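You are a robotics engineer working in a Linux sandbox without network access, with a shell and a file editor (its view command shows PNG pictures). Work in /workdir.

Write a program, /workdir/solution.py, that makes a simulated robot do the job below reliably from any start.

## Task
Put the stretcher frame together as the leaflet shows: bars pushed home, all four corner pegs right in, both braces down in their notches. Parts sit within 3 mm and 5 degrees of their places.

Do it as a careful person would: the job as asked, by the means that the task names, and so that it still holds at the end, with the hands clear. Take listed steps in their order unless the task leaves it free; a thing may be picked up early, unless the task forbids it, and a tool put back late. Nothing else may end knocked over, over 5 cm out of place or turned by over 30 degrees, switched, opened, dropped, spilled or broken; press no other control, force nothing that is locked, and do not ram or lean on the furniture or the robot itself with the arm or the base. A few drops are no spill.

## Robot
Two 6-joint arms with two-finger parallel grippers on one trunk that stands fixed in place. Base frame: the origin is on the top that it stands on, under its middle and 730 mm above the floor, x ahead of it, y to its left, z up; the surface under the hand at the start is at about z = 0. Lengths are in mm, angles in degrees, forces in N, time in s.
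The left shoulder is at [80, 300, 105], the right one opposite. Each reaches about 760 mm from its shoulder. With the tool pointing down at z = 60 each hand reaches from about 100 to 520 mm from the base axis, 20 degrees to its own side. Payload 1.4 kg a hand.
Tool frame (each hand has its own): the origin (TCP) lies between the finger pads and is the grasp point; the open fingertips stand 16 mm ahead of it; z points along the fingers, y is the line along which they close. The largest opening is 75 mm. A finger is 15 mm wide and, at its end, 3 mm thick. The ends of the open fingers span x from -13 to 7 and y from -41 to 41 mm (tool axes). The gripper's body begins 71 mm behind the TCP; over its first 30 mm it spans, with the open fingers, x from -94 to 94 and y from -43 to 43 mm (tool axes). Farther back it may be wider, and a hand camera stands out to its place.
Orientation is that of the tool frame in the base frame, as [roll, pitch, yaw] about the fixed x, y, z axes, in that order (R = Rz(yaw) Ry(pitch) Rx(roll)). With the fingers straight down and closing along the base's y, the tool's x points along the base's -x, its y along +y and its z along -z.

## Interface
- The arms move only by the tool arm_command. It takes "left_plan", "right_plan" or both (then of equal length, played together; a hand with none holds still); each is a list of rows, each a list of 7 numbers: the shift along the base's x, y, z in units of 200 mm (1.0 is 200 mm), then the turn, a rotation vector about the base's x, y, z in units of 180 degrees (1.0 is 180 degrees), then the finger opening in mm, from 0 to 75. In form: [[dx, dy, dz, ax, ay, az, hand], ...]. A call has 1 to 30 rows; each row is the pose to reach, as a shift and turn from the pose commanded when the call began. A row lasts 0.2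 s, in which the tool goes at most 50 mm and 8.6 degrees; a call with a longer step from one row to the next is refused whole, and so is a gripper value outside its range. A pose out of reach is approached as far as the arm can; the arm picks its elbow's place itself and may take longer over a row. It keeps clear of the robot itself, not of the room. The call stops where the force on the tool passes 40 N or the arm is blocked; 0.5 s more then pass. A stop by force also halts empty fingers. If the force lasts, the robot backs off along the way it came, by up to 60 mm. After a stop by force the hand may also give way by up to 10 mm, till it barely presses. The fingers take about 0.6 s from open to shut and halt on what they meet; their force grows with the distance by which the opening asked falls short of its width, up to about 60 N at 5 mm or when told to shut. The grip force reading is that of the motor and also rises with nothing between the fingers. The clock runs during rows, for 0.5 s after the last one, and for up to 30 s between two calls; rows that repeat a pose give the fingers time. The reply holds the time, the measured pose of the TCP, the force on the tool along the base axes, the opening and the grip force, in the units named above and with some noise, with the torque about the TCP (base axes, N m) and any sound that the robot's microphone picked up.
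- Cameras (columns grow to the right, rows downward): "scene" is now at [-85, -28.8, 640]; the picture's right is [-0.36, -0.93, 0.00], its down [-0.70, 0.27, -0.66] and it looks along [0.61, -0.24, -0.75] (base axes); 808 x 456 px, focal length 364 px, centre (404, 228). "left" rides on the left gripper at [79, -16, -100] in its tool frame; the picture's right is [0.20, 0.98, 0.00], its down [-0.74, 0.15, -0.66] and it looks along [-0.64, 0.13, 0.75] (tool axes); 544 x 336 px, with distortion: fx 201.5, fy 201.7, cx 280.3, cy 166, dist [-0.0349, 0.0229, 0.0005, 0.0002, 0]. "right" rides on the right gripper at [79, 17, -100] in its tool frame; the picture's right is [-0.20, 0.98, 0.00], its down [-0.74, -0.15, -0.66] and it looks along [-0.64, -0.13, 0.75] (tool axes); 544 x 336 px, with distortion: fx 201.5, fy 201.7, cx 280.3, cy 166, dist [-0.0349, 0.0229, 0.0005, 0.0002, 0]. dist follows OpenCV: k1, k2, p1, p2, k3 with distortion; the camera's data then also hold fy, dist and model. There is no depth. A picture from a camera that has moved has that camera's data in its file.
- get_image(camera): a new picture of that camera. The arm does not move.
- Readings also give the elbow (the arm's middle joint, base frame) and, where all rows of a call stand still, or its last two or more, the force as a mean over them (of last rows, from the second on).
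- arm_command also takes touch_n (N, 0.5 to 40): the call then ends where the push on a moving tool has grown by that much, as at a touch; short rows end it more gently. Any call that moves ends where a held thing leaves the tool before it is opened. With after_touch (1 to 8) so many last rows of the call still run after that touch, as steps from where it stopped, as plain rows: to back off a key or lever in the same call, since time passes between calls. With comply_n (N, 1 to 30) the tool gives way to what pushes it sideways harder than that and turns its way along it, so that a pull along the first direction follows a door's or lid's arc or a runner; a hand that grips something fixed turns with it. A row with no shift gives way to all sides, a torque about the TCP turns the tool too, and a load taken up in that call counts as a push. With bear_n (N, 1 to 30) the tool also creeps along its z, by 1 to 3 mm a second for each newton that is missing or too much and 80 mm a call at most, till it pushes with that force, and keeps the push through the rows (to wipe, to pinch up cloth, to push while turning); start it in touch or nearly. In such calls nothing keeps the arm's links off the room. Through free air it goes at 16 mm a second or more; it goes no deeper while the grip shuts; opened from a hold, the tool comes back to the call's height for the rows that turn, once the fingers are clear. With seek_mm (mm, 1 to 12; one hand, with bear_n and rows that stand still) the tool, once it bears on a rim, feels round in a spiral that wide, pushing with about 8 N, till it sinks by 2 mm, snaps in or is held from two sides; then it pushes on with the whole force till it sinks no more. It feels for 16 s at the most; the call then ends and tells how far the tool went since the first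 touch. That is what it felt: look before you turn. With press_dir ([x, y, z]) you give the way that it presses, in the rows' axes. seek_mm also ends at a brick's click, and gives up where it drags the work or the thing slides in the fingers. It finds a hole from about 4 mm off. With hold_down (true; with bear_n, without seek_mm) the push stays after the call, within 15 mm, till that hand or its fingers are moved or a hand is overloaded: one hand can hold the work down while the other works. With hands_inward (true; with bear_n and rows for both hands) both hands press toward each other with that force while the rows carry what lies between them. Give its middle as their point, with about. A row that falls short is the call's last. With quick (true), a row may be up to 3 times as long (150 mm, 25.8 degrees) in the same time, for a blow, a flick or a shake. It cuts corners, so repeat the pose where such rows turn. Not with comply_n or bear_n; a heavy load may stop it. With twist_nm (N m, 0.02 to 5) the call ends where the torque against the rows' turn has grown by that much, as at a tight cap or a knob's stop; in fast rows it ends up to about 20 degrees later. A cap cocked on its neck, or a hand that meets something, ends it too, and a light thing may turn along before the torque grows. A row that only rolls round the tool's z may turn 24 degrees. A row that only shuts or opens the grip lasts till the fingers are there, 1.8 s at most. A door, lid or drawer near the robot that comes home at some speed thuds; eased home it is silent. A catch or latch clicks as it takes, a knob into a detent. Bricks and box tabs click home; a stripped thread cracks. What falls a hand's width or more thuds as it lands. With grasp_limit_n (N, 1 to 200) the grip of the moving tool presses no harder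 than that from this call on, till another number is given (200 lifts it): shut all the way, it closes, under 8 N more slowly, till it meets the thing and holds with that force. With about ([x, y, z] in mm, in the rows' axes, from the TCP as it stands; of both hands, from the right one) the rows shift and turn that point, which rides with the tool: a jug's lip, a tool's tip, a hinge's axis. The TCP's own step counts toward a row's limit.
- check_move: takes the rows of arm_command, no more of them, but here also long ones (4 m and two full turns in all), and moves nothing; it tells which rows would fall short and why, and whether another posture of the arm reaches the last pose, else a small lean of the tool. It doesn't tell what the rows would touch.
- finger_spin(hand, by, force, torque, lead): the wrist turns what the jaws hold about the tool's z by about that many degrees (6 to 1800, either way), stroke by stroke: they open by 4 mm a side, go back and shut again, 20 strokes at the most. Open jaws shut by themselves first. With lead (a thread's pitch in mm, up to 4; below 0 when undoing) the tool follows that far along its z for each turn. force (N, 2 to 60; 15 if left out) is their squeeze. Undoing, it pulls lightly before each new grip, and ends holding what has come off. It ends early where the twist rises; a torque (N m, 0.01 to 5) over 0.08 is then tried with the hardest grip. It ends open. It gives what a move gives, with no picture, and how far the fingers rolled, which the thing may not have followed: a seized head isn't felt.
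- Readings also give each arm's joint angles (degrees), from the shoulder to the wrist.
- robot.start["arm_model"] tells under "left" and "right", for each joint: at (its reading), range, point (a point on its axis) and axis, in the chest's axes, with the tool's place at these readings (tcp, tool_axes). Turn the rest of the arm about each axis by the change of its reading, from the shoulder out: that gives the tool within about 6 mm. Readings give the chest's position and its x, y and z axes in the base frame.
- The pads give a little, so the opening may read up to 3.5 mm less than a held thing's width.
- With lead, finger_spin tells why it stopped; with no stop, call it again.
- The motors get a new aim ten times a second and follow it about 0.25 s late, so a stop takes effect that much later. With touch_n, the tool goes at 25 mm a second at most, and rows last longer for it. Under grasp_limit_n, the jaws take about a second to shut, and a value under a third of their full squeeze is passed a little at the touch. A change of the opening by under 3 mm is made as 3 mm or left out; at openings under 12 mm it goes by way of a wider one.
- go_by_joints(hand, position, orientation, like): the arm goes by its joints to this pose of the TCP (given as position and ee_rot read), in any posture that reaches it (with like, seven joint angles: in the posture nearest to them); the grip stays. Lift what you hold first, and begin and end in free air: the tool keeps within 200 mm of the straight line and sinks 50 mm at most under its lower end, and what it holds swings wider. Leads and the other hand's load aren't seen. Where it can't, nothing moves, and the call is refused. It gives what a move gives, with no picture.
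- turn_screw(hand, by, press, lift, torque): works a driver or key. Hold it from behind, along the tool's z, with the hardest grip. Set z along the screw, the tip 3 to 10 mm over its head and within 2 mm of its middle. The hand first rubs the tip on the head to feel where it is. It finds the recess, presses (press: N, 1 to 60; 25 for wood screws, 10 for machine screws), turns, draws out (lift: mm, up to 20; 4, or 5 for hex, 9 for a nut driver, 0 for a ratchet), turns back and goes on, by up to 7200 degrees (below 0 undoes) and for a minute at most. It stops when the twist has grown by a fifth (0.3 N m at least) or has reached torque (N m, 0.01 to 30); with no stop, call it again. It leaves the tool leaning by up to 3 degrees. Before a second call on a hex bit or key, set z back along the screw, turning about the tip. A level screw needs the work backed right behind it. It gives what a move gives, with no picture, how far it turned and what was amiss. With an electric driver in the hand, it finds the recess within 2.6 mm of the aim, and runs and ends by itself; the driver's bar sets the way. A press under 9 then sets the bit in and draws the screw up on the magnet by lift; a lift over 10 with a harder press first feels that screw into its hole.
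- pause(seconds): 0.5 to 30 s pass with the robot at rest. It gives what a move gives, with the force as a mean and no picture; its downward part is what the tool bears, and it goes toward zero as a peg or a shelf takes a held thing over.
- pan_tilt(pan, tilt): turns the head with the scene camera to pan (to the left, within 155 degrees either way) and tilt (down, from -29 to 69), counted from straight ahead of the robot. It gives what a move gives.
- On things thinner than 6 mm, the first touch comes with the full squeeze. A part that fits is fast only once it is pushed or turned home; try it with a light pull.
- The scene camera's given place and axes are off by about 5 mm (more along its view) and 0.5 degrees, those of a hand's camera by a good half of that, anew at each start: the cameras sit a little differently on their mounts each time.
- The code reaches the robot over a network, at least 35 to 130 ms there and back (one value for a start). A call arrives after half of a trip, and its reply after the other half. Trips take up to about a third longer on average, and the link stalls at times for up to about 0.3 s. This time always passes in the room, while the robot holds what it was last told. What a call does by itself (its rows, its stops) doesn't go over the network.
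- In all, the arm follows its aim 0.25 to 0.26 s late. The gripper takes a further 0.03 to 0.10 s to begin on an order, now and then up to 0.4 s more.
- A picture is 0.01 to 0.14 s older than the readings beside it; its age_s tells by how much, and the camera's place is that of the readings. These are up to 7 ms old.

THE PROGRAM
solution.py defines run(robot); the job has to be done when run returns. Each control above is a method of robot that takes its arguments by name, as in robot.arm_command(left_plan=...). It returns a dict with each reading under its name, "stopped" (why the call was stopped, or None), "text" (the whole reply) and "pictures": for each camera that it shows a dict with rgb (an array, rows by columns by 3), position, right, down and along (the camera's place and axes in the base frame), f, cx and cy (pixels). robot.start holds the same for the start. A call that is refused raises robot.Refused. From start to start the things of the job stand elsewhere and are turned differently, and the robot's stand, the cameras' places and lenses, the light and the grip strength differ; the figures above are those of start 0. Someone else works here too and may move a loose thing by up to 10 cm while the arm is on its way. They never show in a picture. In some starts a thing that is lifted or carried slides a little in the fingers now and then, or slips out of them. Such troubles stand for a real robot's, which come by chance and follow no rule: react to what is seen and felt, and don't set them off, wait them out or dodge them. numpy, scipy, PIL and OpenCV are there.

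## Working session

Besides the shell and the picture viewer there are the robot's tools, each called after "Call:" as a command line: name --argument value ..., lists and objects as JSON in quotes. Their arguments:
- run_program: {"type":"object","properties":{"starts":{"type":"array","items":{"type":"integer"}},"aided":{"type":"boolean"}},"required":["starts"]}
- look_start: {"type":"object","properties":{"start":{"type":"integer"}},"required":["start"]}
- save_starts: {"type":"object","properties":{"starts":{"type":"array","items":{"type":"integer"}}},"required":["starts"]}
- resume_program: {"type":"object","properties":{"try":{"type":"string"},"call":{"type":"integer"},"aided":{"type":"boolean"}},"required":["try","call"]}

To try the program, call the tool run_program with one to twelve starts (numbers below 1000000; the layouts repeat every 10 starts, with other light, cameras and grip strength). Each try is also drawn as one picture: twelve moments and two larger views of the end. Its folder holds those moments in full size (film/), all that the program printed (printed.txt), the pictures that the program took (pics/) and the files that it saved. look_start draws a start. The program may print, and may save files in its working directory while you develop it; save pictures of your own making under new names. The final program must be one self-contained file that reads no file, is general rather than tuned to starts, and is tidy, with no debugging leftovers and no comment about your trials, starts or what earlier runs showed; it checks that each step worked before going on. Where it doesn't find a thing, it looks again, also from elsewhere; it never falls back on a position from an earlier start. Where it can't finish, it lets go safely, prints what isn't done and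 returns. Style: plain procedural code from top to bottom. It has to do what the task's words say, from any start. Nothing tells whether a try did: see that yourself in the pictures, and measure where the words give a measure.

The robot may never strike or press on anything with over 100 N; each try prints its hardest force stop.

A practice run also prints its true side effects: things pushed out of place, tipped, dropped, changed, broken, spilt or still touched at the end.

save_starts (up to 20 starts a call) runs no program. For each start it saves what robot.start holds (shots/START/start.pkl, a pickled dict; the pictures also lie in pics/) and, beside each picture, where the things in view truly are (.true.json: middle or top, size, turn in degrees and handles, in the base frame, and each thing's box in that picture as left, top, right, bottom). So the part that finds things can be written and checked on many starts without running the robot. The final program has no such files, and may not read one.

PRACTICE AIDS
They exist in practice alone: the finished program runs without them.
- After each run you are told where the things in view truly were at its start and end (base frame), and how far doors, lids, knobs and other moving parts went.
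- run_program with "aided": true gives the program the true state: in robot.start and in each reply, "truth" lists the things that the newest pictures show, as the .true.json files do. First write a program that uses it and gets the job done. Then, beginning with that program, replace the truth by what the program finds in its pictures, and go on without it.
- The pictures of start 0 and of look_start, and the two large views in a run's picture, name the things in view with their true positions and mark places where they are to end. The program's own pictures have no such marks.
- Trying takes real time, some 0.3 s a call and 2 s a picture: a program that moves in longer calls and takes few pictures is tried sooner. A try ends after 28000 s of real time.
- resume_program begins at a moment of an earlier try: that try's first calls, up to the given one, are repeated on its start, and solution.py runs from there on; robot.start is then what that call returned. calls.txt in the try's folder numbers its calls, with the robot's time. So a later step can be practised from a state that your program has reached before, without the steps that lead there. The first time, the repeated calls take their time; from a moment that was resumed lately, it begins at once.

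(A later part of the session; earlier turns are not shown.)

```bash
cd /workdir && cat src/50_look.py src/60_hand.py
```

```text
# ---------------------------------------------------------------- keeping track of the parts

def spread_about(frame, spread, part):
    """A spread that is given in a frame's axes and about its origin, in the base's axes and about the part's origin."""
    change = np.kron(np.eye(2), frame[:3, :3])
    change[:3, 3:] = np.radians(np.cross(frame[:3, :3].T, part.pose[:3, 3] - frame[:3, 3])).T
    return change @ spread @ change.T


def unsettle(parts, mm, degrees):
    for part in parts:
        part.spread = part.spread + lying(mm, degrees)


def expect_parts(work, tool):
    """Sets where each part should be by now, and how unsure that is."""
    arm = work.arm
    for part in work.parts[1:]:
        if part.held:
            part.pose, part.spread = tool @ arm.in_hand, spread_about(tool, arm.play, part)
        elif part.seat:
            part.pose, part.spread, part.lost = part.seat[0].pose @ part.seat[1], spread_of(1, 1, .1, .3, .3, .01), part.seat[0].lost
        else:
            unsettle([part], .15, .06)


def hand_view(arm, picture, tool):
    view = make_view(picture, tool @ arm.mount)
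    hide_gripper(view, arm.mount, arm.opening)
    return view


def room_to_move(part, tool):
    """How a part may have moved unnoticed: in the fingers, up or down in its hole, or over the board."""
    if part.held:
        return spread_about(tool, spread_of(2.5, .3, 2.5, .5, 8, .5) if part.kind == "peg" else spread_of(5, .3, 4, .5, 5, .5), part)
    return spread_of(0, 0, 6, 2, 2, 0) if part.seat else lying(7, 3)


def look(work, *needed):
    """Fits the parts to a new picture of the hand's camera, and so learns where the hand truly is.

    Parts that don't match are first given more room to have moved, and then left out."""
    arm = work.arm
    picture, tool = arm.robot.get_image(camera=arm.hand)["pictures"][arm.hand], true_pose(arm)
    expect_parts(work, tool)
    parts = [part for part in work.parts if not part.lost]
    before = [(part, part.pose, part.spread) for part in parts]
    doubt, seen, astray = 2 * error_spread(arm) + spread_of(2, 2, 1.5, .6, .6, .6), tool, []
    for attempt in range(4):
        for part, where, spread in before:
            part.pose, part.spread = seen @ arm.in_hand if part.held else where, spread
        for part in astray:
            if attempt == 2:
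                part.spread = part.spread + room_to_move(part, seen)
            if attempt == 3:
                part.lost = not part.held and (part in needed or part.seen > 60 and part.share < .3)
        view = hand_view(arm, picture, seen)
        spread = fit(view, [part for part in parts if not part.lost], doubt, seen[:3, 3], ignored=astray if attempt == 3 else ())
        seen = view.camera @ inverse(arm.mount)
        DEBUG(work, view, parts, gap(seen, tool), picture)
        enough = lambda part: .8 if part in astray and attempt == 2 and part.kind == "peg" else .6 - .15 * min(part.false_alarms, 3)
        astray = [part for part in parts[1:] if part.seen > 15 and part.share < enough(part) and (not part.seat or part in needed)]
        if not astray:
            break
    if sum(part.seen * part.share for part in parts if not part.held and not part.lost) < 40:
        raise Trouble("the hand's camera shows too little of what should be there")
    learn_error(arm, seen, spread)
    if arm.load:
        arm.in_hand = inverse(seen) @ arm.load.pose
    for part in needed:
        if part.lost:
            if part.seat and not part.seat[0].lost:
                part.seat = None
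            raise Trouble(f"the {part.kind} isn't where it was")


def post(work, bearing, reach=330, height=135):
    """The tool pointing down, high over the board, at this bearing from the arm's foot."""
    R = turn(Z, bearing)
    return pose(work.arm.points[0] * (1, 1, 0) + R @ (reach, 0, height), R @ DOWN)


def survey(work, attempt):
    """Pictures of the head's camera with the arm to one side and then to the other, so that one shows what the other hides.

    Later attempts turn the head, put the arm elsewhere and use the hand's camera too."""
    arm, views = work.arm, []
    if attempt:
        x, y, _ = work.board.pose[:3, 3]
        arm.robot.pan_tilt(pan=float(np.degrees(np.arctan2(y, x + 85)) + 12 * (-1) ** attempt), tilt=50.)
    for bearing in sorted([(-42, 42), (-30, 0, 55), (-55, -10, 30)][attempt % 3], reverse=bool(arm.q[0] > 0)):
        glide(arm, post(work, bearing), 30)
        views.append(scene_view(arm.robot, work.arms))
        if attempt and arm.learned and not arm.load:
            views.append(hand_view(arm, arm.robot.get_image(camera=arm.hand)["pictures"][arm.hand], true_pose(arm)))
    return views


def find_parts(work, kinds, attempt):
    """Searches the board for parts of these kinds; gives those that were found."""
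    views = survey(work, attempt)
    known = [part for part in work.parts if not part.lost and not part.held]
    for view in views:
        fit(view, [replace(part) for part in known], spread_of(5, 5, 6, .5, .5, .5), view.camera[:3, 3])
    found = [Part(kind, where, lying(4, 1.5)) for kind, where, shows in search(views, work.board, known[1:], kinds) if shows > .25]
    matches = np.zeros((len(found), 2))
    for view in views:
        fit(view, [replace(part) for part in known] + found, spread_of(.5, .5, .5, .05, .05, .05), view.camera[:3, 3], False)
        matches += np.reshape([(part.seen, part.seen * part.share) for part in found], (-1, 2))
        DEBUG(work, view, found, 0)
    for part in found:
        part.spread = lying(2.5, .8)
    return [part for part, (seen, matched) in zip(found, matches) if seen > 25 and matched > .6 * seen]


def find_lost(work):
    """Searches for the parts that weren't where they should be."""
    for attempt in range(4):
        lost = [part for part in work.parts if part.lost and part.kind != "peg"]
        if not lost:
            return
        if attempt == 3:
            raise Trouble(f"the {lost[0].kind} is nowhere to be seen")
        rise(work)
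        for found in find_parts(work, [part.kind for part in lost], attempt):
            part = min((part for part in lost if part.lost and part.kind == found.kind), key=lambda part: norm(part.pose[:3, 3] - found.pose[:3, 3]))
            part.false_alarms += norm(off_from(found, part.pose)[:3, 3]) < 3
            DEBUG_NOTE("found", NAME(work, part), xyy(part.pose), "->", xyy(found.pose))
            part.pose, part.spread, part.lost = found.pose, found.spread, False


# ---------------------------------------------------------------- taking, setting down and pushing

ROUGH, FINE = (1.5, 1.5, 1.2, 1, 1, 1), (.7, .7, .7, .5, .5, .3)
CLEAR = BOARD_TOP + 48  # what is this high passes over everything
HALF_TURN = pose(rotation=turn(Z, 180))
ELBOW_BENDS = (48, 36, 0)  # the straighter the elbow, the less finely the arm moves


def grasp_pose(along, tilt, tips):
    """The tool on a part, its camera toward the part's -x, leaning by `tilt`, with the fingertips `tips` over the part's underside."""
    R = turn(Y, -tilt) @ DOWN
    tip = FINGER[3:5] @ R.T
    return pose((along - tip[:, 0].mean(), 0, tips - tip[:, 2].min()), R)


def bearing_of(arm, place):
    return np.degrees(np.arctan2(*(place - arm.points[0])[1::-1]))


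def reach_to(arm, *poses, bend=0):
    """The least leeway that the joints have in these true poses, with the elbow bent by so much at least."""
    least = np.inf
    for T in poses:
        q = joints_for_true(arm, T)
        least = min(least, leeway(arm, q) if q is None or q[2] > bend else -1)
        if least < 0:
            break
    return least


def can_carry(arm, pick, place, lift, bend):
    """Whether the tool reaches both poses and can cross from one to the other, `lift` higher, in a straight line."""
    over = lifted(pick, lift), lifted(place, lift)
    if reach_to(arm, pick, place, bend=bend) < 1.5 or reach_to(arm, *over) < 1.5:
        return False
    return straight_path(arm, joints_for_true(arm, over[0]), forward(arm, joints_for_true(arm, over[1]))[0], 60) is not None


def high_over(arm, tool):
    """The tool's pose lifted till it and its load pass over everything, or as far as the arm can."""
    points = place_of(tool, FINGER[3:5])
    if arm.load:
        points = np.vstack([points, place_of(tool @ arm.in_hand, SHAPES[arm.load.kind].edges[:, :3])])
    lifts = np.linspace(max(CLEAR - points[:, 2].min(), 0), 0, 17)
    return lifted(tool, next((mm for mm in lifts if reach_to(arm, lifted(tool, mm)) > 1), 0))


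def rise(work):
    here = true_pose(work.arm)
    high = high_over(work.arm, here)
    if high[2, 3] > here[2, 3] + 4:
        glide(work.arm, high, 4 if work.arm.load else 8)


def travel(work, goal, opening=None):
    """Rises, crosses over everything and stops over the goal."""
    rise(work)
    if opening is not None:
        work.arm.grip = float(opening)
    glide(work.arm, high_over(work.arm, goal), 25)


def look_from(work, place):
    """Brings the open hand to where its camera shows this place between the fingers."""
    arm = work.arm
    for tilt in range(0, 46, 5):
        tool = flat_pose(*place, bearing_of(arm, place)) @ grasp_pose(-25, tilt, 45)
        if reach_to(arm, tool) > 3:
            break
    rise(work)
    arm.grip = 75.
    glide(arm, tool, 25)


def servo(work, aim, needed, slack, point=(0, 0, 0)):
    """Brings the tool to the pose that `aim` gives for the parts as last seen; looks and corrects till it is within the slack."""
    arm = work.arm
    for _ in range(4):
        if norm(gap(aim(), true_pose(arm))[:3]) > 3:
            glide(arm, aim(), 6)
        q = joints_for_true(arm, aim(), arm.q)
        if q is not None:
            trim(arm, q, slack, point)
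        look(work, *needed)
        miss = gap(aim() @ pose(point), true_pose(arm) @ pose(point)) / slack
        if max(norm(miss[:3]), norm(miss[3:])) < 1.3:
            return
    if norm(miss[:3] * slack[:3]) > 4:
        raise Trouble("the hand doesn't get to where it should")


def approach(work, aim, needed, opening, over, slack):
    """Brings the hand down to the pose that `aim` gives, with a stop `over` mm above it; the needed parts are watched on the way."""
    travel(work, aim(), opening)
    look(work, *needed)
    servo(work, lambda: lifted(aim(), over), needed, ROUGH)
    glide(work.arm, lifted(aim(), over / 2), 5)
    look(work, *needed)
    servo(work, aim, needed, slack)


def pick_up(work, part, grasp):
    arm, (_, width, height) = work.arm, SIZES[part.kind]
    needed = [part.seat[0], part] if part.seat else [part]
    approach(work, lambda: part.pose @ grasp, needed, width + 22, height + 3, FINE if part.kind == "peg" else ROUGH)
    set_grip(arm, 0)
    if abs(arm.opening + 1.5 - width) > 4:
        grasped = arm.opening
        set_grip(arm, width + 22)
        part.lost = True
        raise Trouble(f"the fingers shut to {grasped} mm, not on the {part.kind}")
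    arm.load, part.held, part.seat, arm.in_hand = part, True, None, inverse(true_pose(arm)) @ part.pose
    arm.play = spread_of(.3, .5, .3, .5, 1, .1) if part.kind == "peg" else spread_of(.4, .6, .1, .03, .3, .5)
    look(work)


def sink(work, mm):
    """Lowers the hand slowly and straight from where it is."""
    glide(work.arm, lifted(true_pose(work.arm), -mm), 1.5, False)


def ease(arm, poses):
    """Takes the tool through these true poses, one a row, in touch with the work."""
    path = [arm.q]
    for T in poses:
        path.append(joints_for_true(arm, T, path[-1]))
        if path[-1] is None:
            raise Trouble("the arm is at the end of its reach")
    follow(arm, path[1:], False)


def wriggle(arm, goal, pivot, twist, rows=24):
    """Takes the tool slowly to a true pose, twisting about the upright through a point of it."""
    begin, poses = true_pose(arm), []
    for k in range(1, rows + 1):
        centre, fade = nudged(begin, gap(goal, begin) * min(1, 1.4 * k / rows)), min(1, k / 2, (rows - k) / 3)
        poses.append(nudged(centre, np.r_[0, 0, 0, fade * twist * np.sin(k * np.pi / 6) * Z], place_of(centre, pivot)))
    ease(arm, poses)


def work_in(arm, goal, pivot, twist):
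    """Twists what the hand holds down into its seat, in strokes so short that it never presses hard; gives how high it stays."""
    above, stalls = lambda: true_pose(arm)[2, 3] - goal[2, 3], 0
    while stalls < 2 and (before := above()) > .3:
        wriggle(arm, lifted(goal, max(before - 5, -1.5)), pivot, twist)
        stalls = 0 if before - above() > .8 else stalls + 1
        DEBUG_STROKE(above(), arm.force)
    return above()


def let_go(work):
    """Stops pressing and opens the fingers off what they hold, which is taken to stand where it is."""
    arm, part = work.arm, work.arm.load
    send(arm, [arm.motors], 1)
    part.pose, arm.way = true_pose(arm) @ arm.in_hand, np.zeros(6)
    arm.load, part.held = None, False
    set_grip(arm, SIZES[part.kind][1] + 16)


def lay_flat(part, height=BOARD_TOP):
    part.pose, part.spread = flat_pose(*part.pose[:2, 3], height, yaw_of(part.pose)), lying(1.5, .7)


def overlap(part, other, margin=0):
    """Whether the parts come within the margin of each other, seen from above."""
    length, width, _ = SIZES[other.kind]
    return covers(part, ground_grid(other.pose, length / 2 - 1, width / 2 - 1, 5), margin).any()


def fingers_fit(work, part, along):
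    """Whether the open fingers find room beside the part."""
    half = SIZES[part.kind][1] / 2
    points = place_of(part.pose, [(along + x, s * (half + y), 0) for x in (-12, 0, 12) for y in (8, 17) for s in (-1, 1)])
    return not any(covers(other, points, 1).any() for other in work.parts[1:] if other is not part and not other.lost)


def plan_carry(work, part, goal, best, lift):
    """A grasp on the part, the nearer to `best` along it the better, and the way round in which it can then go to the goal; or None."""
    arm = work.arm
    if part.held:
        ways = [way for way in (np.eye(4), HALF_TURN) if reach_to(arm, goal @ way @ inverse(arm.in_hand)) > 0]
        return (None, max(ways, key=lambda way: (goal @ way)[:3, 0] @ part.pose[:3, 0])) if ways else None
    end = min(SIZES[part.kind][0] / 2 - 35, 115) - 15 * (part.kind == "short bar")
    alongs = [s * a for a in np.linspace(26, end, 5) for s in (-1, 1)] + [best]
    options = sorted((abs(along - best) + 1.5 * abs(tilt) + 40 * rank, along, tilt, bend)
                     for along in alongs for tilt in range(-20, 41, 10) for rank, bend in enumerate(ELBOW_BENDS))
    for _, along, tilt, bend in options:
        for flip in (np.eye(4), HALF_TURN):
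            grasp = flip @ grasp_pose(along, tilt, 2.5 if "brace" in part.kind else 4)
            for way in (flip, flip @ HALF_TURN):
                if fingers_fit(work, part, along * flip[0, 0]) and can_carry(arm, part.pose @ grasp, goal @ way @ grasp, lift, bend):
                    return grasp, way
    return None


def take(work, part, goal, best, lift):
    """Takes the part, unless it is in the hand; gives the way round in which it is to go to the goal."""
    plan = plan_carry(work, part, goal, best, lift)
    if plan is None:
        raise Trouble(f"the hand can't take the {part.kind} to its place")
    if not part.held:
        pick_up(work, part, plan[0])
    return plan[1]


def bring(work, aim, needed):
    """Lifts the part in the hand and carries it over the pose that `aim` gives."""
    rise(work)
    look(work)
    travel(work, aim(0))
    look(work, *needed)


def set_down(work, goal, needed):
    """Sets the part in the hand down on the board, at the pose that `goal` gives."""
    arm, part = work.arm, work.arm.load
    aim = lambda mm: lifted(goal(), mm) @ inverse(arm.in_hand)
    bring(work, aim, needed)
    servo(work, lambda: aim(24), needed, ROUGH)
    servo(work, lambda: aim(3), needed, FINE, arm.in_hand[:3, 3])
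    sink(work, part.pose[2, 3] - goal()[2, 3] + .5)
    let_go(work)
    lay_flat(part)
    rise(work)
    look(work, *needed, part)


def push_pose(tilt, tips, face):
    """The tool with the fingers' fronts against the plane x = 0, of a face this high, to push toward -x."""
    tool = grasp_pose(0, tilt, tips)
    front = place_of(tool, np.linspace(FINGER[2], FINGER[1], 60))
    return pose((-front[front[:, 2] <= face, 0].min(), 0, 0)) @ tool


def push(work, part, contact, distance, opening=70, tips=4, room=5):
    """Slides a part by so far with the fingers' fronts; `contact` gives the pose on its face whose -x is the way to go."""
    arm = work.arm
    for tilt in range(0, 41, 5):
        tool = push_pose(tilt, tips, BAR_TOP)
        aim = lambda mm: contact() @ pose((-mm, 0, 0)) @ tool
        if reach_to(arm, lifted(aim(-room), BAR_TOP + 12 - tips), aim(-room), aim(distance)) > 1.5:
            break
    else:
        raise Trouble(f"the hand can't get behind the {part.kind}")
    approach(work, lambda: aim(-room), [part], opening, BAR_TOP + 3 - tips, (.8, .8, 1, .7, .7, .2))
    end, back, way = aim(distance), aim(distance - room), -contact()[:3, 0]
    glide(arm, end, 2.5, False)
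    glide(arm, back, 3, False)
    part.pose = pose(max(distance - 2, 0) * way) @ part.pose
    rise(work)
```

```bash
cd /workdir && cat src/70_job.py
```

```text
# ---------------------------------------------------------------- the frame as it stands
# The frame's axes are those of the first long bar: x along it, y toward the second one.

PEG_SOCKETS = (-75, -25, 25, 75)
TENON = 36  # how far a bar slides to get home


def home_of(work, part):
    return work.first.pose @ part.home


def off_from(part, goal):
    """The part's pose in the goal's frame; it is the same end for end, so the nearer way round is taken."""
    if part.pose[:3, 0] @ goal[:3, 0] < 0:
        part.pose = part.pose @ HALF_TURN
    return inverse(goal) @ part.pose


def off_home(work, part):
    return off_from(part, home_of(work, part))


def at_home(work, part, slack):
    """Whether the part is in its place to within the slack along each of the frame's axes."""
    off = part.home @ off_home(work, part) - part.home
    return not part.lost and not part.held and (np.abs(off[:3, 3]) < slack).all() and np.abs(off[:3, :3]).max() < np.radians(3)


def peg_in(work, part, x):
    """The peg that stands in this hole of the part, or None."""
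    return next((peg for peg in work.pegs if peg.seat and peg.seat[0] is part and peg.seat[1][0, 3] == x), None)


def pegged(work, bar, side):
    """Whether the corner of this long and this short bar has its peg right in."""
    peg = peg_in(work, bar, side.home[0, 3])
    return peg is not None and peg.seat[1][2, 3] == BAR_TOP


def joined(work, bar):
    return any(bar in corner and pegged(work, *corner) for corner in work.corners) or at_home(work, bar, (12 if bar is work.second else 8, 4, 2.5))


def holes_of(work, bar, side):
    """The places of a corner's hole in the long bar and of that in the short bar's tenon, both at the height of the bars' top."""
    return place_of(bar.pose, (side.home[0, 3], 0, BAR_TOP)), place_of(side.pose, (bar.home[1, 3] - SHORT_HOLE, 0, BAR_TOP))


def joint_gap(work, bar, side):
    """How far the tenon is out of the slot sideways, and how far its shoulder stands off."""
    top, tenon = holes_of(work, bar, side)
    return (tenon - top) @ work.first.pose[:3, :2] * np.sign((side.home[0, 3], SHORT_HOLE - bar.home[1, 3]))


def look_over(work, *needed):
    """Looks at the frame from two places above it."""
    for x in sorted((-50, 50), key=lambda x: norm(place_of(work.first.pose, (x, 0, 0)) - work.arm.read[:3, 3])):
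        rise(work)
        work.arm.grip = 12.
        glide(work.arm, work.first.pose @ flat_pose(x, 45, 105, 90) @ pose(rotation=DOWN), 25)
        look(work, work.first, *needed)
    DEBUG_FRAME(work)


def look_along(work, *needed):
    """Looks along the line of the short bars' notches, between the open fingers."""
    arm = work.arm
    rise(work)
    arm.grip = 75.
    posts = [work.first.pose @ flat_pose(0, SHORT_HOLE, 95, yaw) @ pose((-80, -arm.mount[1, 3], 0), DOWN) for yaw in (0, 180)]
    glide(arm, max(posts, key=lambda post: reach_to(arm, post)), 25)
    look(work, *needed)
    DEBUG_FRAME(work)


# ---------------------------------------------------------------- the bars

def carry(work, part, goal, needed, best=-26):
    """Takes a bar or brace to the pose on the board that `goal` gives."""
    tenons_in = part in work.bars[1:] and not part.held and any(overlap(part, bar) for bar in work.bars[:3] if bar is not part)
    way = take(work, part, goal(), best, 30)
    if tenons_in and part.pose[2, 3] < BOARD_TOP + 3:
        glide(work.arm, pose((TENON + 4) * work.first.pose[:3, 1]) @ true_pose(work.arm), 3, False)
    set_down(work, lambda: goal() @ way, needed)


def put_aside(work, part):
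    """Lays a bar or brace across the board beside the frame, where there is room."""
    spots = [work.board.pose @ flat_pose(s * x, 0, BOARD_TOP, 90) for x in range(220, 411, 10) for s in (-1, 1)]
    others = [other for other in work.parts[1:] if other is not part and not other.lost]
    for margin in (30, 20, 8):
        for spot in sorted(spots, key=lambda spot: norm(spot[:3, 3] - part.pose[:3, 3])):
            if not any(overlap(replace(part, pose=spot), other, margin) for other in others) and plan_carry(work, part, spot, -26, 30):
                return carry(work, part, lambda: spot, [])
    raise Trouble(f"there is no room to put the {part.kind} aside")


def make_room(work, part, *places):
    """Puts aside what lies loose where the part has to go."""
    for other in work.bars + work.braces:
        if other is not part and not joined(work, other) and any(overlap(replace(part, pose=place), other, 20) for place in places):
            if part.held:
                put_aside(work, part)
            put_aside(work, other)


def first_bar_spot(work):
    """Along the board's near edge, near enough for the arm to reach the second long bar's place."""
    foot = place_of(inverse(work.board.pose), work.arm.points[0])
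    return work.board.pose @ flat_pose(0, np.clip(foot[1] - 215, 125, 154), BOARD_TOP, 180)


def first_bar_laid(work):
    off = off_from(work.first, first_bar_spot(work))
    in_place = abs(off[0, 3]) < 25 and abs(off[1, 3]) < 12 and abs(off[2, 3]) < 2 and abs(yaw_of(off)) < 5
    return not work.first.held and (in_place or any(joined(work, side) for side in work.sides))


def lay_first_bar(work):
    make_room(work, work.first, first_bar_spot(work))
    carry(work, work.first, lambda: first_bar_spot(work), [])


def push_side(work, bar, along, way, distance, opening):
    """Pushes a short bar toward the frame's middle (way 1) or away from it (-1)."""
    side = -way * np.sign(bar.home[0, 3])
    square = lambda: pose(place_of(bar.pose, (along, side * BAR_HALF, 0)), home_of(work, bar)[:3, :3] @ turn(Z, side * 90))
    push(work, bar, square, distance, opening)
    unsettle(work.bars + work.braces, 1.5, .7)


def fit_short_bar(work, bar):
    """Lays the bar before its slot and slides it home by its notch; its far end is left a little wide, to meet the second long bar."""
    side = -np.sign(bar.home[0, 3])
    before_slot = lambda: home_of(work, bar) @ flat_pose(TENON + 6, side * 1.8, 0, side * .3)
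    make_room(work, bar, home_of(work, bar), before_slot())
    for _ in range(6):
        off = off_home(work, bar)
        near, far = side * place_of(off, [(-SHORT_HOLE, 0, 0), (SHORT_HOLE, 0, 0)])[:, 1]
        lined_up = -.8 < near < 6 and abs(far - near) < 6 and -2 < off[0, 3] < TENON + 20 and abs(off[2, 3]) < 2
        if bar.held or not lined_up:
            carry(work, bar, before_slot, [work.first], -68)
            continue
        if off[0, 3] > 1.5:
            square = lambda: pose(place_of(bar.pose, (-NOTCH_HALF, 0, 0)), home_of(work, bar)[:3, :3] @ turn(Z, side * .3))
            push(work, bar, square, off[0, 3] + 2, 20, NOTCH_FLOOR + 3, 2.8)
            unsettle([work.first, bar], 1.5, .6)
        elif far < .5:
            push_side(work, bar, 55, -1, 3 - far, 20)
        elif near + far > 5:
            push_side(work, bar, -30 if near > far else 30, 1, (near + far) / 2 - 1, 40)
        else:
            return
        look_over(work, bar)
    raise Trouble("a short bar doesn't go home in the first long bar")


def push_second_bar(work, distance):
    bar = work.second
    square = lambda: pose(place_of(bar.pose, (0, BAR_HALF, 0)), work.first.pose[:3, :3] @ turn(Z, 90))
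    push(work, bar, square, distance)
    unsettle(work.bars + work.braces, 1.5, .5)


def fit_second_bar(work):
    """Lays the bar before both tenons and slides it onto them."""
    bar = work.second
    middle = lambda: np.mean([place_of(inverse(work.first.pose) @ side.pose, (SHORT_HOLE, 0, 0))[0] for side in work.sides])
    before_tenons = lambda: home_of(work, bar) @ pose((middle(), TENON + 5, 0))
    make_room(work, bar, home_of(work, bar), before_tenons())
    for _ in range(5):
        off = off_home(work, bar)
        lined_up = abs(off[0, 3] - middle()) < 4 and abs(yaw_of(off)) < 3 and -3 < off[1, 3] < TENON + 20 and abs(off[2, 3]) < 2
        if bar.held or not lined_up:
            carry(work, bar, before_tenons, work.sides)
        elif off[1, 3] > 2:
            push_second_bar(work, off[1, 3] + 4)
            look_over(work, bar)
        else:
            return
    raise Trouble("the second long bar doesn't go home")


def close_joints(work, most_skew):
    """Pushes the bars together where a joint gapes, and the frame square."""
    for _ in range(5):
        wide, drawn = np.reshape([joint_gap(work, *corner) for corner in work.corners], (2, 2, 2)).T
        skew = off_home(work, work.second)[0, 3]
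        DEBUG_NOTE("gaps", wide.ravel(), drawn.ravel(), round(skew, 1))
        if wide.max() > 1.2:
            near, far = wide[wide.max(1).argmax()]
            push_side(work, work.sides[wide.max(1).argmax()], np.clip(20 * (far - near), -30, 30), 1, max(near, far) + 2.5, 60)
        elif abs(skew) > most_skew:
            push_side(work, work.sides[int(skew > 0)], 58, 1, .8 * abs(skew) + 3, 20)
        elif drawn.max() > 1.2 or drawn.sum(1).max() > 1.5:
            push_second_bar(work, drawn.sum(1).max() + 4)
        else:
            return
        look_over(work)


# ---------------------------------------------------------------- the pegs

def upright(arm, place):
    """The tool's pose that holds the peg in it upright at this place, the hand facing away from the arm's foot."""
    tool = inverse(arm.in_hand)
    return flat_pose(*place, bearing_of(arm, place) - np.degrees(np.arctan2(-tool[0, 1], tool[1, 1]))) @ tool


def take_peg(work, peg, hole):
    arm = work.arm
    for bend in ELBOW_BENDS:
        for tilt in range(15, 47, 3):
            at = lambda place: flat_pose(*place, bearing_of(arm, place)) @ grasp_pose(2, tilt, 2)
            if can_carry(arm, at(peg.pose[:3, 3]), at(hole), 36, bend):
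                DEBUG_NOTE("peg tilt", tilt, bend)
                return pick_up(work, peg, inverse(peg.pose) @ at(peg.pose[:3, 3]))
    raise Trouble("a peg is out of reach")


def seat_peg(peg, part, x, proud):
    peg.seat = (part, pose((x, 0, SIZES[part.kind][2] + proud * (proud > 1.8))))


def spot_peg(work, peg, part, x, guesses):
    """Tells whether the peg shows in this hole of the part, about as proud as one of the guesses."""
    for proud in guesses:
        seat_peg(peg, part, x, proud)
        with suppress(Trouble):
            look(work, peg)
            seat_peg(peg, part, x, place_of(inverse(part.pose), peg.pose[:3, 3])[2] - SIZES[part.kind][2])
            return True
    peg.seat, peg.lost = None, True
    return False


def stand_peg(work, part, x, aside=lambda: 0):
    """Twists the peg in the hand into a hole of the part; `aside` gives how far the hole's depth lies off its mouth."""
    arm, peg, top = work.arm, work.arm.load, SIZES[part.kind][2]
    mouth = lambda: place_of(part.pose, (x, 0, top))
    aim = lambda mm: upright(arm, mouth() + mm * Z - PEG_TIP)
    tip = lambda: place_of(true_pose(arm) @ arm.in_hand, PEG_TIP) - mouth()
    entered = lambda: norm(tip()[:2]) < 6 and tip()[2] < -3.5
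    if norm(tip()[:2]) > 6:
        bring(work, aim, [part])
    for _ in range(6):
        if not entered():
            glide(arm, aim(5), 4)
            look(work, part)
            servo(work, lambda: aim(2.5), [part], (.6, .6, 1.2, 2, 2, 3), place_of(arm.in_hand, PEG_TIP))
            DEBUG_NOTE("hover", tip())
            sink(work, tip()[2] + 4.5)
            DEBUG_STROKE(tip()[2] + 19.3, arm.force)
        proud = work_in(arm, upright(arm, mouth() + aside() / 2), place_of(arm.in_hand, PEG_TIP), 9)
        DEBUG_NOTE("peg")
        if entered():
            break
    else:
        raise Trouble("a peg doesn't find its hole")
    let_go(work)
    seat_peg(peg, part, x, proud)
    unsettle(work.bars, 1, .4)
    rise(work)
    if not spot_peg(work, peg, part, x, (proud, 0, 10)):
        raise Trouble("a peg doesn't stand in its hole")


def find_standing_pegs(work):
    """Looks for the lost pegs in the holes that should be free."""
    holes = [(bar, side.home[0, 3]) for bar, side in work.corners] + [(work.holder, x) for x in PEG_SOCKETS]
    mouth = lambda hole: place_of(hole[0].pose, (hole[1], 0, SIZES[hole[0].kind][2]))
    for peg in work.pegs:
        for hole in sorted(holes, key=lambda hole: norm(mouth(hole) - peg.pose[:3, 3])):
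            if peg.lost and not peg_in(work, *hole):
                look_from(work, mouth(hole))
                spot_peg(work, peg, *hole, (0, 10))


def fit_peg(work, bar, side):
    if not work.arm.load:
        look_over(work)
        close_joints(work, 3)
        spare = [peg for peg in work.pegs if peg.seat and peg.seat[0] is work.holder]
        peg = peg_in(work, bar, side.home[0, 3]) or min(spare, key=lambda peg: norm(peg.pose[:2, 3] - work.arm.points[0, :2]), default=None)
        if peg is None:
            raise Trouble("no peg is left in the holder")
        take_peg(work, peg, holes_of(work, bar, side)[0])
    stand_peg(work, bar, side.home[0, 3], lambda: np.diff(holes_of(work, bar, side), axis=0)[0])


# ---------------------------------------------------------------- the braces
# A brace goes in rolled, so that its low edge finds the notches and then pushes them into line with it.
# Its strokes are lists of: mm along, mm toward the low side, height of the low edge, roll, and the rows that the step lasts.

HOVER = (0, -4, 13, 9, 0)
ENTER = [HOVER, (0, -4, 4, 9, 7), (-3, -1, 3.5, 9, 4), (3, 2, 3, 9, 5), (-3, 5, 2.5, 9, 5), (3, 6, 1.5, 8, 5), (0, 4, 1, 7, 4)]
SEAT = [(0, 2, 1, 4, 0), (1.5, 1.5, -2, 1, 5), (-1.5, 0, -3.5, 0, 5), (0, 0, -3.5, 0, 3)]
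LAP_LEAD = 7  # the long brace enters this far short of its place, so that its full depth pushes the short brace's lap into line


def brace_goal(work, brace):
    """Where a brace has to go: on the line between its two notches, with its lap where the other brace crosses."""
    short = brace.kind == "short brace"
    a, b = (bar.pose[:3, 3] for bar in ((work.first, work.second) if short else work.sides))
    line = flat_pose(*(a + b)[:2] / 2, BOARD_TOP + BRACE_SEAT, np.degrees(np.arctan2(b[1] - a[1], b[0] - a[0])))
    crossing = place_of(inverse(line), [part.pose[:3, 3] for part in (work.sides if short else work.braces[:1])]).mean(0)
    return line @ pose((crossing[0], 0, 0))


def brace_miss(work, brace):
    """How far each end of a brace is off its place: along, across and up."""
    ends = np.outer((-1, 1), (SIZES[brace.kind][0] / 2 - 18, 0, 0))
    return place_of(off_from(replace(brace), brace_goal(work, brace)), ends) - ends


def brace_down(work, brace):
    slack = (2.5 if brace.kind == "short brace" else 6, 2.2, 2.5)
    return not brace.held and not brace.lost and (np.abs(brace_miss(work, brace)) < slack).all()


def rolled(goal, side, along, across, height, roll, *_):
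    """A brace's pose that is so far off its goal, and rolled about its lower edge on this side."""
    edge = pose((0, side * BRACE_HALF, 0))
    return goal @ pose((along, side * across, height)) @ edge @ pose(rotation=turn(X, -side * roll)) @ inverse(edge)


def stroke(arm, goal, side, steps):
    """Takes the brace in the hand through these steps; gives how high its low edge then stands."""
    rows = np.vstack([np.linspace(a, b, b[-1] + 1)[1:] for a, b in zip(steps, steps[1:])])
    ease(arm, [rolled(goal, side, *row) @ inverse(arm.in_hand) for row in rows])
    DEBUG_STROKE(place_of(inverse(goal) @ true_pose(arm) @ arm.in_hand, (0, side * BRACE_HALF, 0))[2], (0, 0, (inverse(goal) @ true_pose(arm) @ arm.in_hand)[0, 3]))
    return place_of(inverse(goal) @ true_pose(arm) @ arm.in_hand, (0, side * BRACE_HALF, 0))[2]


def seek_lap(arm, goal, side):
    """Slides the long brace to and fro on the short one; tells whether its lap has dropped over it."""
    step = (-LAP_LEAD, 1, -1, 2, 5)
    rest = stroke(arm, goal, side, [np.subtract(ENTER[-1], (LAP_LEAD, 0, 0, 0, 0)), step])
    for along in (-3, 0, 3, 6, 9, 12, 3, -1, -4, -7, -10) if rest < 7.5 else ():
        step, before = (along, .5, rest - 3.3, 2, 4), step
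        if stroke(arm, goal, side, [before, step]) < rest - 1.4:
            return True
    return False


def sink_brace(work, brace, way, side):
    """One try at bringing the brace in the hand down into its notches."""
    arm, lead = work.arm, pose((-LAP_LEAD * (brace.kind == "long brace"), 0, 0))
    hover = lambda mm: lifted(rolled(brace_goal(work, brace) @ way @ lead, side, *HOVER), mm) @ inverse(arm.in_hand)
    glide(arm, hover(3), 4)
    look(work)
    servo(work, lambda: hover(0), [], (1.3, 1.3, 1.5, 1, .6, .45), arm.in_hand[:3, 3])
    goal = brace_goal(work, brace) @ way
    DEBUG_NOTE("hover", side, (place_of(inverse(rolled(goal @ lead, side, *HOVER)) @ brace.pose, [(-110, 0, 0), (110, 0, 0)]) - [(-110, 0, 0), (110, 0, 0)]).ravel())
    stroke(arm, goal @ lead, side, ENTER)
    entered = brace.kind == "short brace" or seek_lap(arm, goal, side)
    if entered:
        dragged = lambda: pose((true_pose(arm) @ arm.in_hand - goal)[:3, 3] * (1, 1, 0))
        stroke(arm, dragged() @ goal if lead[0, 3] else goal, side, SEAT)
        for part in work.bars + work.braces[:work.braces.index(brace)]:
            part.pose = dragged() @ part.pose
    unsettle(work.bars + work.braces, 2.5, .7)
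    look(work)
    DEBUG_NOTE(brace.kind, entered, brace_miss(work, brace).ravel(), 'frame moved', xyy(inverse(goal) @ brace_goal(work, brace) @ way))
    return brace_miss(work, brace)[:, 2].mean() < (3 if entered else 1.5)


def leave_brace(work, brace):
    """Lets go of a brace in its notches, and looks how high it lies."""
    let_go(work)
    lay_flat(brace, BOARD_TOP + BRACE_SEAT)
    brace.spread = spread_about(brace.pose, spread_of(1.5, .8, 3, 1, 1.2, .4), brace)
    look_over(work, brace)
    DEBUG_NOTE("front", brace_miss(work, brace).ravel(), 'lap', brace_miss(work, work.braces[0])[0, 0].round(2))
    look_along(work, brace)
    DEBUG_NOTE("side", brace_miss(work, brace).ravel(), 'lap', brace_miss(work, work.braces[0])[0, 0].round(2))
    if brace_down(work, brace):
        lay_flat(brace, BOARD_TOP + BRACE_SEAT)


def fit_brace(work, brace):
    arm = work.arm
    if not brace.held:
        look_over(work)
        close_joints(work, 1.8)
        if brace.kind == "short brace" and overlap(work.braces[1], replace(brace, pose=home_of(work, brace))):
            put_aside(work, work.braces[1])
    way = take(work, brace, brace_goal(work, brace), -32 if brace.kind == "long brace" else -45, 40)
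    hover = lambda side: rolled(brace_goal(work, brace) @ way, side, *HOVER) @ inverse(arm.in_hand)
    lap = (inverse(brace_goal(work, brace) @ way) @ work.braces[0].pose)[1, 3]
    sides = sorted((-1, 1), key=lambda side: (reach_to(arm, hover(side), bend=40) < 2, side * lap))
    bring(work, lambda mm: hover(sides[0]), [])
    for side in sides + sides:
        if reach_to(arm, hover(side)) > 1:
            if sink_brace(work, brace, way, side):
                return leave_brace(work, brace)
            sink(work, -7)
    put_aside(work, brace)
    raise Trouble(f"the {brace.kind} doesn't go down")


def true_up(work):
    look_over(work)
    close_joints(work, 1.2)
```

```bash
cd /workdir && cat src/80_run.py; cat dev/dbg.py; for f in e4 e5 e8 e9; do echo "--- $f"; cat dev/$f.py; done
```

```text
# ---------------------------------------------------------------- the job

def sight_board(robot, arms):
    for pan in (None, -30., 0., -60., 30., 60.):
        if pan is not None:
            robot.pan_tilt(pan=pan, tilt=48.)
        board = find_board(scene_view(robot, arms))
        if board:
            board.spread = lying(0, 0)
            return board
    raise Trouble("the work board is nowhere to be seen")


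def start_work(robot):
    """Finds the board and the parts, and gives each part its place in the frame."""
    arms = [new_arm(robot, hand) for hand in ("left", "right")]
    board = sight_board(robot, arms)
    arm = min(arms, key=lambda a: norm(a.points[0] - board.pose[:3, 3]))
    arm.mount = fit_mount(robot.start["pictures"][arm.hand], arm.mount, arm.opening)
    work = SimpleNamespace(arm=arm, arms=arms, board=board, parts=[board])
    take_up_aim(arm)
    missing = ["long bar", "long bar", "short bar", "short bar", "long brace", "short brace", "holder"]
    for attempt in range(6):
        for part in find_parts(work, missing, attempt):
            work.parts.append(part)
            missing.remove(part.kind)
        if not missing:
            break
    else:
        raise Trouble(f"the {missing[0]} is nowhere to be seen")
    of_kind = lambda kind: [part for part in work.parts if part.kind == kind]
    work.first, work.second = sorted(of_kind("long bar"), key=lambda bar: norm(bar.pose[:3, 3] - first_bar_spot(work)[:3, 3]))
    work.sides = sorted(of_kind("short bar"), key=lambda bar: -place_of(inverse(board.pose), bar.pose[:3, 3])[0])
    work.bars, work.braces, work.holder = [work.first, *work.sides, work.second], of_kind("short brace") + of_kind("long brace"), of_kind("holder")[0]
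    work.corners = [(bar, side) for bar in (work.first, work.second) for side in work.sides]
    homes = [(0, 0, 0, 0), (-LONG_HOLE, SHORT_HOLE, 0, 90), (LONG_HOLE, SHORT_HOLE, 0, 90), (0, 2 * SHORT_HOLE, 0, 0),
             (0, SHORT_HOLE, BRACE_SEAT, 90), (0, SHORT_HOLE, BRACE_SEAT, 0)]
    for part, home in zip(work.bars + work.braces, homes):
        part.home = flat_pose(*home)
    sockets = [pose((x, 0, HOLDER_TOP)) for x in PEG_SOCKETS]
    work.pegs = [Part("peg", work.holder.pose @ socket, lying(1, 0), seat=(work.holder, socket)) for socket in sockets]
    work.parts += work.pegs
    return work


def get_bearings(work):
    """Sweeps the hand's camera over the board, to learn how far the arm's readings are off."""
    for bearing, reach in ((42, 330), (15, 270), (-15, 270), (-42, 330))[::1 if work.arm.q[0] > 0 else -1]:
        glide(work.arm, post(work, bearing, reach), 30)
        look(work)


def steps_left(work):
    """The leaflet's steps that aren't done, in their order: what is amiss, the parts that the hand may hold for it, and the step."""
    steps = [] if first_bar_laid(work) else [("the first long bar isn't laid out", [work.first], lay_first_bar)]
    steps += [("a short bar isn't home", [bar], fit_short_bar, bar) for bar in work.sides if not joined(work, bar)]
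    if not joined(work, work.second):
        steps.append(("the second long bar isn't home", [work.second], fit_second_bar))
    steps += [("a corner peg isn't in", work.pegs, fit_peg, *corner) for corner in work.corners if not pegged(work, *corner)]
    steps += [(f"the {brace.kind} isn't down", [brace], fit_brace, brace) for brace in work.braces if not brace_down(work, brace)]
    if not steps and not (at_home(work, work.second, 1.8) and all(at_home(work, part, 2.5) for part in work.sides + work.braces)):
        steps.append(("the frame isn't square", [], true_up))
    return steps


def empty_hand(work):
    if work.arm.load in work.pegs:
        stand_peg(work, work.holder, next(x for x in PEG_SOCKETS if not peg_in(work, work.holder, x)))
    elif work.arm.load:
        put_aside(work, work.arm.load)


def recover(work):
    """After a mishap: backs off and looks for what has gone astray."""
    rise(work)
    take_up_aim(work.arm)
    find_lost(work)
    if not work.arm.load:
        get_bearings(work)
        find_standing_pegs(work)


def assemble(work, mishaps):
    shaken = False
    for _ in range(40):
        try:
            if shaken:
                recover(work)
            elif not work.arm.learned:
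                get_bearings(work)
            shaken = False
            find_lost(work)
            if not (steps := steps_left(work)):
                return
            DEBUG_STEP(work, steps[0][0])
            amiss, may_hold, step, *parts = steps[0]
            if work.arm.load not in may_hold:
                empty_hand(work)
            step(work, *parts)
            if steps[0] in steps_left(work):
                raise Trouble(amiss)
        except (Trouble, work.arm.robot.Refused) as trouble:
            print("Trouble:", trouble)
            shaken, mishaps = True, mishaps - 1
            if mishaps < 0:
                return


def stand_back(work):
    """Leaves the hand empty and high above the board's side."""
    arm = work.arm
    for last_resort in (False, True):
        try:
            if not last_resort:
                empty_hand(work)
            elif arm.load:
                sink(work, place_of(true_pose(arm) @ arm.in_hand, SHAPES[arm.load.kind].edges[:, :3])[:, 2].min() - BOARD_TOP - BAR_TOP)
                let_go(work)
            rise(work)
            glide(arm, post(work, -42), 25)
            return
        except (Trouble, arm.robot.Refused) as trouble:
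            print("Trouble:", trouble)


def run(robot):
    try:
        work = start_work(robot)
    except (Trouble, robot.Refused) as trouble:
        print(f"Nothing is done: {trouble}.")
        return
    assemble(work, mishaps=12)
    stand_back(work)
    left = [amiss for amiss, *_ in steps_left(work)]
    print(f"Not done: {'; '.join(left)}." if left else "The frame is together.")


import pickle, os, copy
np.set_printoptions(precision=1,suppress=True,linewidth=220)
class Log:
    def __init__(s, robot):
        s.r=robot; s.start=robot.start; s.Refused=robot.Refused; s.f=open('log.pkl','wb'); Log.n=0
        pickle.dump(('start',{},robot.start),s.f); s.f.flush()
    def __getattr__(s,name):
        def call(**kw):
            r=getattr(s.r,name)(**kw); Log.n+=1
            pickle.dump((name,kw,{k:v for k,v in r.items() if k!='pictures' or kw.get('camera')=='scene'}),s.f); s.f.flush()
            return r
        return call
def overlay(view,s=2):
    im=cv2.resize(view.rgb.astype(np.uint8)[:,:,::-1],None,fx=s,fy=s,interpolation=cv2.INTER_CUBIC)
    if hasattr(view,'debug'):
        samples,offsets,match,motion,step,good=view.debug
        px=samples.pixels+samples.normals*(motion@step)[:,None]
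        for p,g,w in zip(px,good,samples.weight):
            cv2.circle(im,tuple(np.round(((p+.5)*s-.5)*8).astype(int)),7,((0,200,0) if w>.5 else (200,200,0)) if g else (0,0,255),-1,cv2.LINE_AA,3)
    return im
def NAME(work,p):
    if not hasattr(work,'pegs'): return p.kind
    for n,q in zip(['A','S0','S1','B','sb','lb','h','p0','p1','p2','p3','bd'],work.bars+work.braces+[work.holder]+work.pegs+[work.board]):
        if q is p: return n
    return p.kind
def DEBUG(work,view,parts,d,picture=None):
    arm=work.arm
    if picture is not None:
        with open('looks.pkl','ab') as f: pickle.dump((Log.n,{**picture,'rgb':cv2.imencode('.jpg',picture['rgb'],[1,97])[1]},view.camera,[{**vars(p),'seat':None,'name':NAME(work,p)} for p in parts],arm.mount,arm.opening,d,error_spread(arm)),f)
    os.makedirs('ov',exist_ok=True)
    cv2.imwrite(f'ov/{Log.n:04d}.jpg',overlay(view),[1,85])
    with open('looks.txt','a') as f: print(f'  [{Log.n}] look',d,' '.join(f'{NAME(work,p)}:{p.seen:.0f}/{p.share:.1f}' for p in parts if p.seen>12),file=f)
def xyy(T): return np.r_[T[:2,3],yaw_of(T)]
def DEBUG_FRAME(work):
    print('frame A',xyy(work.first.pose),*[f'{NAME(work,p)} {xyy(o).round(2).tolist()}' for p in work.bars[1:]+work.braces for o in [off_home(work,p)] if norm(o[:3,3])<70])
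_print=print; LOUD=False
def print(*a,**k):
    if 'file' in k: return _print(*a,**k)
    if str(a[0]).startswith(('Trouble','Not','The frame','found')) or LOUD: _print(f'[{Log.n}]',*a)
    with open('looks.txt','a') as f: _print(f'[{Log.n}]',*a,file=f)
def SAVE(work,name):
    robots=[a.robot for a in work.arms]
    for a in work.arms: a.robot=None
    ids={id(p):i for i,p in enumerate(work.parts)}
    class P(pickle.Pickler):
        def persistent_id(s,o): return ids.get(id(o))
    with open(f'ck_{name}.pkl','wb') as f:
        pickle.dump(len(ids),f); P(f).dump((Log.n,work,[vars(p) for p in work.parts]))
    for a,r in zip(work.arms,robots): a.robot=r
def LOAD(robot,path):
    f=open(path,'rb'); parts=[Part(None,None,None) for _ in range(pickle.load(f))]
    class U(pickle.Unpickler):
        def persistent_load(s,i): return parts[i]
    Log.n,work,fields=U(f).load()
    for p,v in zip(parts,fields): vars(p).update(v)
    for a in work.arms: a.robot=robot
    return work
def DEBUG_TRIM(arm,step,way,aim):
    with open('trims.pkl','ab') as f: pickle.dump((Log.n,arm.q,arm.aim,arm.way,arm.taken_up,arm.lag.copy(),step,aim),f)
STROKES=[]
def DEBUG_STROKE(h,f): STROKES.append(f'{h:.1f}({f[2]:.0f})')
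def DEBUG_NOTE(*a):
    print(*a,*STROKES); STROKES.clear()
def DEBUG_STEP(work,name):
    with open('looks.txt','a') as f: _print(f'[{Log.n}] STEP',name,file=f)
    SAVE(work,str(Log.n))
--- e4

_run=run
class Capped(Log):
    def __getattr__(s,name):
        call=Log.__getattr__(s,name)
        def c(**kw):
            r=call(**kw)
            if r.get('time',0)>2300: raise SystemExit('time cap')
            return r
        return c
def run(robot):
    robot=Capped(robot); _run(robot); robot.get_image(camera='scene')
--- e5

CK='__CK__'
LOUD=True
def run(robot):
    robot=Log(robot); work=LOAD(robot,CK)
    assemble(work, mishaps=1)
    print('left',[s[0] for s in steps_left(work)]); robot.get_image(camera='scene')
--- e8

CK='__CK__'
LOUD=True
class TLog(Log):
    def __getattr__(s,name):
        call=Log.__getattr__(s,name)
        def c(**kw):
            r=call(**kw)
            if 'truth' in r: TLog.truth=r['truth']
            return r
        return c
def truth_of(name):
    t=TLog.truth
    t=t['things'] if isinstance(t,dict) else t
    return [(x['centre'],x['yaw'],x['tilt'],x['foot_top_z']) for x in t if x['name']==name]
P=SimpleNamespace(dip=0,lead=-7)
def rolled(goal, side, along, across, height, roll, *_):
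    edge = pose((0, side * BRACE_HALF, 0))
    dip = P.dip*min(1,roll/2)
    return goal @ pose((along, side * across, height),turn(Y,dip)) @ edge @ pose(rotation=turn(X, -side * roll)) @ inverse(edge)
def seek_lap(arm, goal, side):
    s=-np.sign(P.lead)
    step = (P.lead, 1, -1, 2, 5)
    rest = stroke(arm, goal, side, [np.add(ENTER[-1], (P.lead, 0, 0, 0, 0)), step])
    for along in (-3, 0, 3, 6, 9, 12, 3, -1, -4, -7, -10) if rest < 7.5 else ():
        step, before = (s*along, .5, rest - 3.3, 2, 4), step
        if stroke(arm, goal, side, [before, step]) < rest - 1.4:
            return True
    return False
def sink_brace(work, brace, way, side):
    arm, lead = work.arm, pose((P.lead, 0, 0))
    hover = lambda mm: lifted(rolled(brace_goal(work, brace) @ way @ lead, side, *HOVER), mm+P.dip) @ inverse(arm.in_hand)
    glide(arm, hover(3), 4)
    look(work)
    servo(work, lambda: hover(0), [], (1.3, 1.3, 1.5, 1, .6, .45), arm.in_hand[:3, 3])
    goal = brace_goal(work, brace) @ way
    stroke(arm, goal @ lead, side, ENTER)
    entered = seek_lap(arm, goal, side)
    if entered:
        dragged = lambda: pose((true_pose(arm) @ arm.in_hand - goal)[:3, 3] * (1, 1, 0))
        stroke(arm, dragged() @ goal, side, SEAT)
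        for part in work.bars + work.braces[:work.braces.index(brace)]:
            part.pose = dragged() @ part.pose
    unsettle(work.bars + work.braces, 2.5, .7)
    look(work)
    DEBUG_NOTE(' ', entered)
    return brace_miss(work, brace)[:, 2].mean() < (3 if entered else 1.5)
def run(robot):
    robot=TLog(robot); work=LOAD(robot,CK); arm=work.arm
    brace=work.braces[1]
    look_over(work)
    way = take(work, brace, brace_goal(work, brace), -32, 40)
    if inverse(arm.in_hand)[0, 3] > 0:
        arm.in_hand, way = arm.in_hand @ HALF_TURN, way @ HALF_TURN
    hover = lambda side: rolled(brace_goal(work, brace) @ way, side, *HOVER) @ inverse(arm.in_hand)
    bring(work, lambda mm: hover(-1), [])
    k=0
    for rep in range(2):
      for P.lead,P.dip in ((-7,1.5),(7,1.5),(-7,2.5),(7,2.5),(-7,0)):
        for side in (-1,1):
            if k: sink(work,-15 if ok else -9)
            k+=1
            ok=sink_brace(work,brace,way,side)
            print('=>',P.lead,P.dip,side,ok,truth_of('long cross brace'),'inhand pitch %.1f'%np.degrees(inverse(arm.in_hand)[2,0]))
--- e9

CK='__CK__'
LOUD=True
class TLog(Log):
    def __getattr__(s,name):
        call=Log.__getattr__(s,name)
        def c(**kw):
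            r=call(**kw)
            if 'truth' in r: TLog.truth=r['truth']
            return r
        return c
def truth_of(name):
    t=TLog.truth
    t=t['things'] if isinstance(t,dict) else t
    return [(x['centre'],x['yaw'],x['tilt'],x['foot_top_z']) for x in t if x['name']==name]
P=SimpleNamespace(dip=0,lead=-7)
def rolled(goal, side, along, across, height, roll, *_):
    edge = pose((0, side * BRACE_HALF, 0))
    dip = P.dip*min(1,roll/2)
    return goal @ pose((along, side * across, height),turn(Y,dip)) @ edge @ pose(rotation=turn(X, -side * roll)) @ inverse(edge)
def seek_lap(arm, goal, side):
    s=-np.sign(P.lead)
    step = (P.lead, 1, -1, 2, 5)
    rest = stroke(arm, goal, side, [np.add(ENTER[-1], (P.lead, 0, 0, 0, 0)), step])
    for along in (-3, 0, 3, 6, 9, 12, 3, -1, -4, -7, -10) if rest < 7.5 else ():
        step, before = (s*along, .5, rest - 3.3, 2, 4), step
        if stroke(arm, goal, side, [before, step]) < rest - 1.4:
            return True
    return False
def sink_brace(work, brace, way, side):
    arm, lead = work.arm, pose((P.lead, 0, 0))
    hover = lambda mm: lifted(rolled(brace_goal(work, brace) @ way @ lead, side, *HOVER), mm+P.dip) @ inverse(arm.in_hand)
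    glide(arm, hover(3), 4)
    look(work)
    servo(work, lambda: hover(0), [], (1.3, 1.3, 1.5, 1, .6, .45), arm.in_hand[:3, 3])
    goal = brace_goal(work, brace) @ way
    report(goal@lead,side,HOVER)
    stroke(arm, goal @ lead, side, ENTER)
    entered = seek_lap(arm, goal, side)
    if entered:
        dragged = lambda: pose((true_pose(arm) @ arm.in_hand - goal)[:3, 3] * (1, 1, 0))
        stroke(arm, dragged() @ goal, side, SEAT)
        for part in work.bars + work.braces[:work.braces.index(brace)]:
            part.pose = dragged() @ part.pose
    unsettle(work.bars + work.braces, 2.5, .7)
    look(work)
    DEBUG_NOTE(' ', entered)
    return brace_miss(work, brace)[:, 2].mean() < (3 if entered else 1.5)

def stroke(arm, goal, side, steps):
    for a,b in zip(steps,steps[1:]):
        rows=np.linspace(a, b, b[-1] + 1)[1:]
        ease(arm, [rolled(goal, side, *row) @ inverse(arm.in_hand) for row in rows])
        report(goal,side,b)
    return place_of(inverse(goal) @ true_pose(arm) @ arm.in_hand, (0, side * BRACE_HALF, 0))[2]
def report(goal,side,b):
    work=P.work; arm=work.arm
    byarm=inverse(goal)@true_pose(arm)@P.ih
    keep=arm.sightings,arm.learned,arm.in_hand
    unsettle(work.bars + work.braces[:1], 1, .3)
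    look(work)
    g=brace_goal(work,arm.load)@P.way
    cam=inverse(g)@true_pose(arm)@P.ih; vis=inverse(g)@true_pose(arm)@arm.in_hand
    arm.sightings,arm.learned,arm.in_hand=keep
    (c,_,_,ft),=truth_of('long cross brace'); roll=abs(rotvec(cam[:3,:3])[0])
    tp=np.degrees((ft[1]-ft[0]-11-24*np.radians(roll))/298)
    dip=lambda T:-np.degrees(T[2,0])
    ends=place_of(vis,[(-132,0,0),(132,0,0)])[:,1]*side
    print(np.array(b[:4],float),'arm dip %.1f cam dip %.1f vis dip %.1f true |%.1f|'%(dip(byarm),dip(cam),dip(vis),tp),'roll %.1f'%roll,'low edge true %.1f'%(c[2]-27.5-12*np.radians(roll)),'arm %.1f'%place_of(byarm,(0,side*BRACE_HALF,0))[2],'across',ends,'along %.1f'%cam[0,3],'lap %.1f'%(side*(inverse(g)@work.braces[0].pose)[1,3]),'F',arm.force)
def run(robot):
    robot=TLog(robot); work=P.work=LOAD(robot,CK); arm=work.arm
    brace=work.braces[1]
    look_over(work)
    way = take(work, brace, brace_goal(work, brace), -32, 40)
    if inverse(arm.in_hand)[0, 3] > 0:
        arm.in_hand, way = arm.in_hand @ HALF_TURN, way @ HALF_TURN
    P.ih,P.way=arm.in_hand,way
    hover = lambda side: rolled(brace_goal(work, brace) @ way, side, *HOVER) @ inverse(arm.in_hand)
    bring(work, lambda mm: hover(-1), [])
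    k=0
    for P.lead,P.dip,side in ((-7,0,1),(-7,0,-1),(-7,1,1),(7,0,1)):
            if k: sink(work,-15 if ok else -9)
            k+=1
            ok=sink_brace(work,brace,way,side)
            print('=>',P.lead,P.dip,side,ok,truth_of('long cross brace'),'inhand pitch %.1f'%np.degrees(inverse(arm.in_hand)[2,0]))
```

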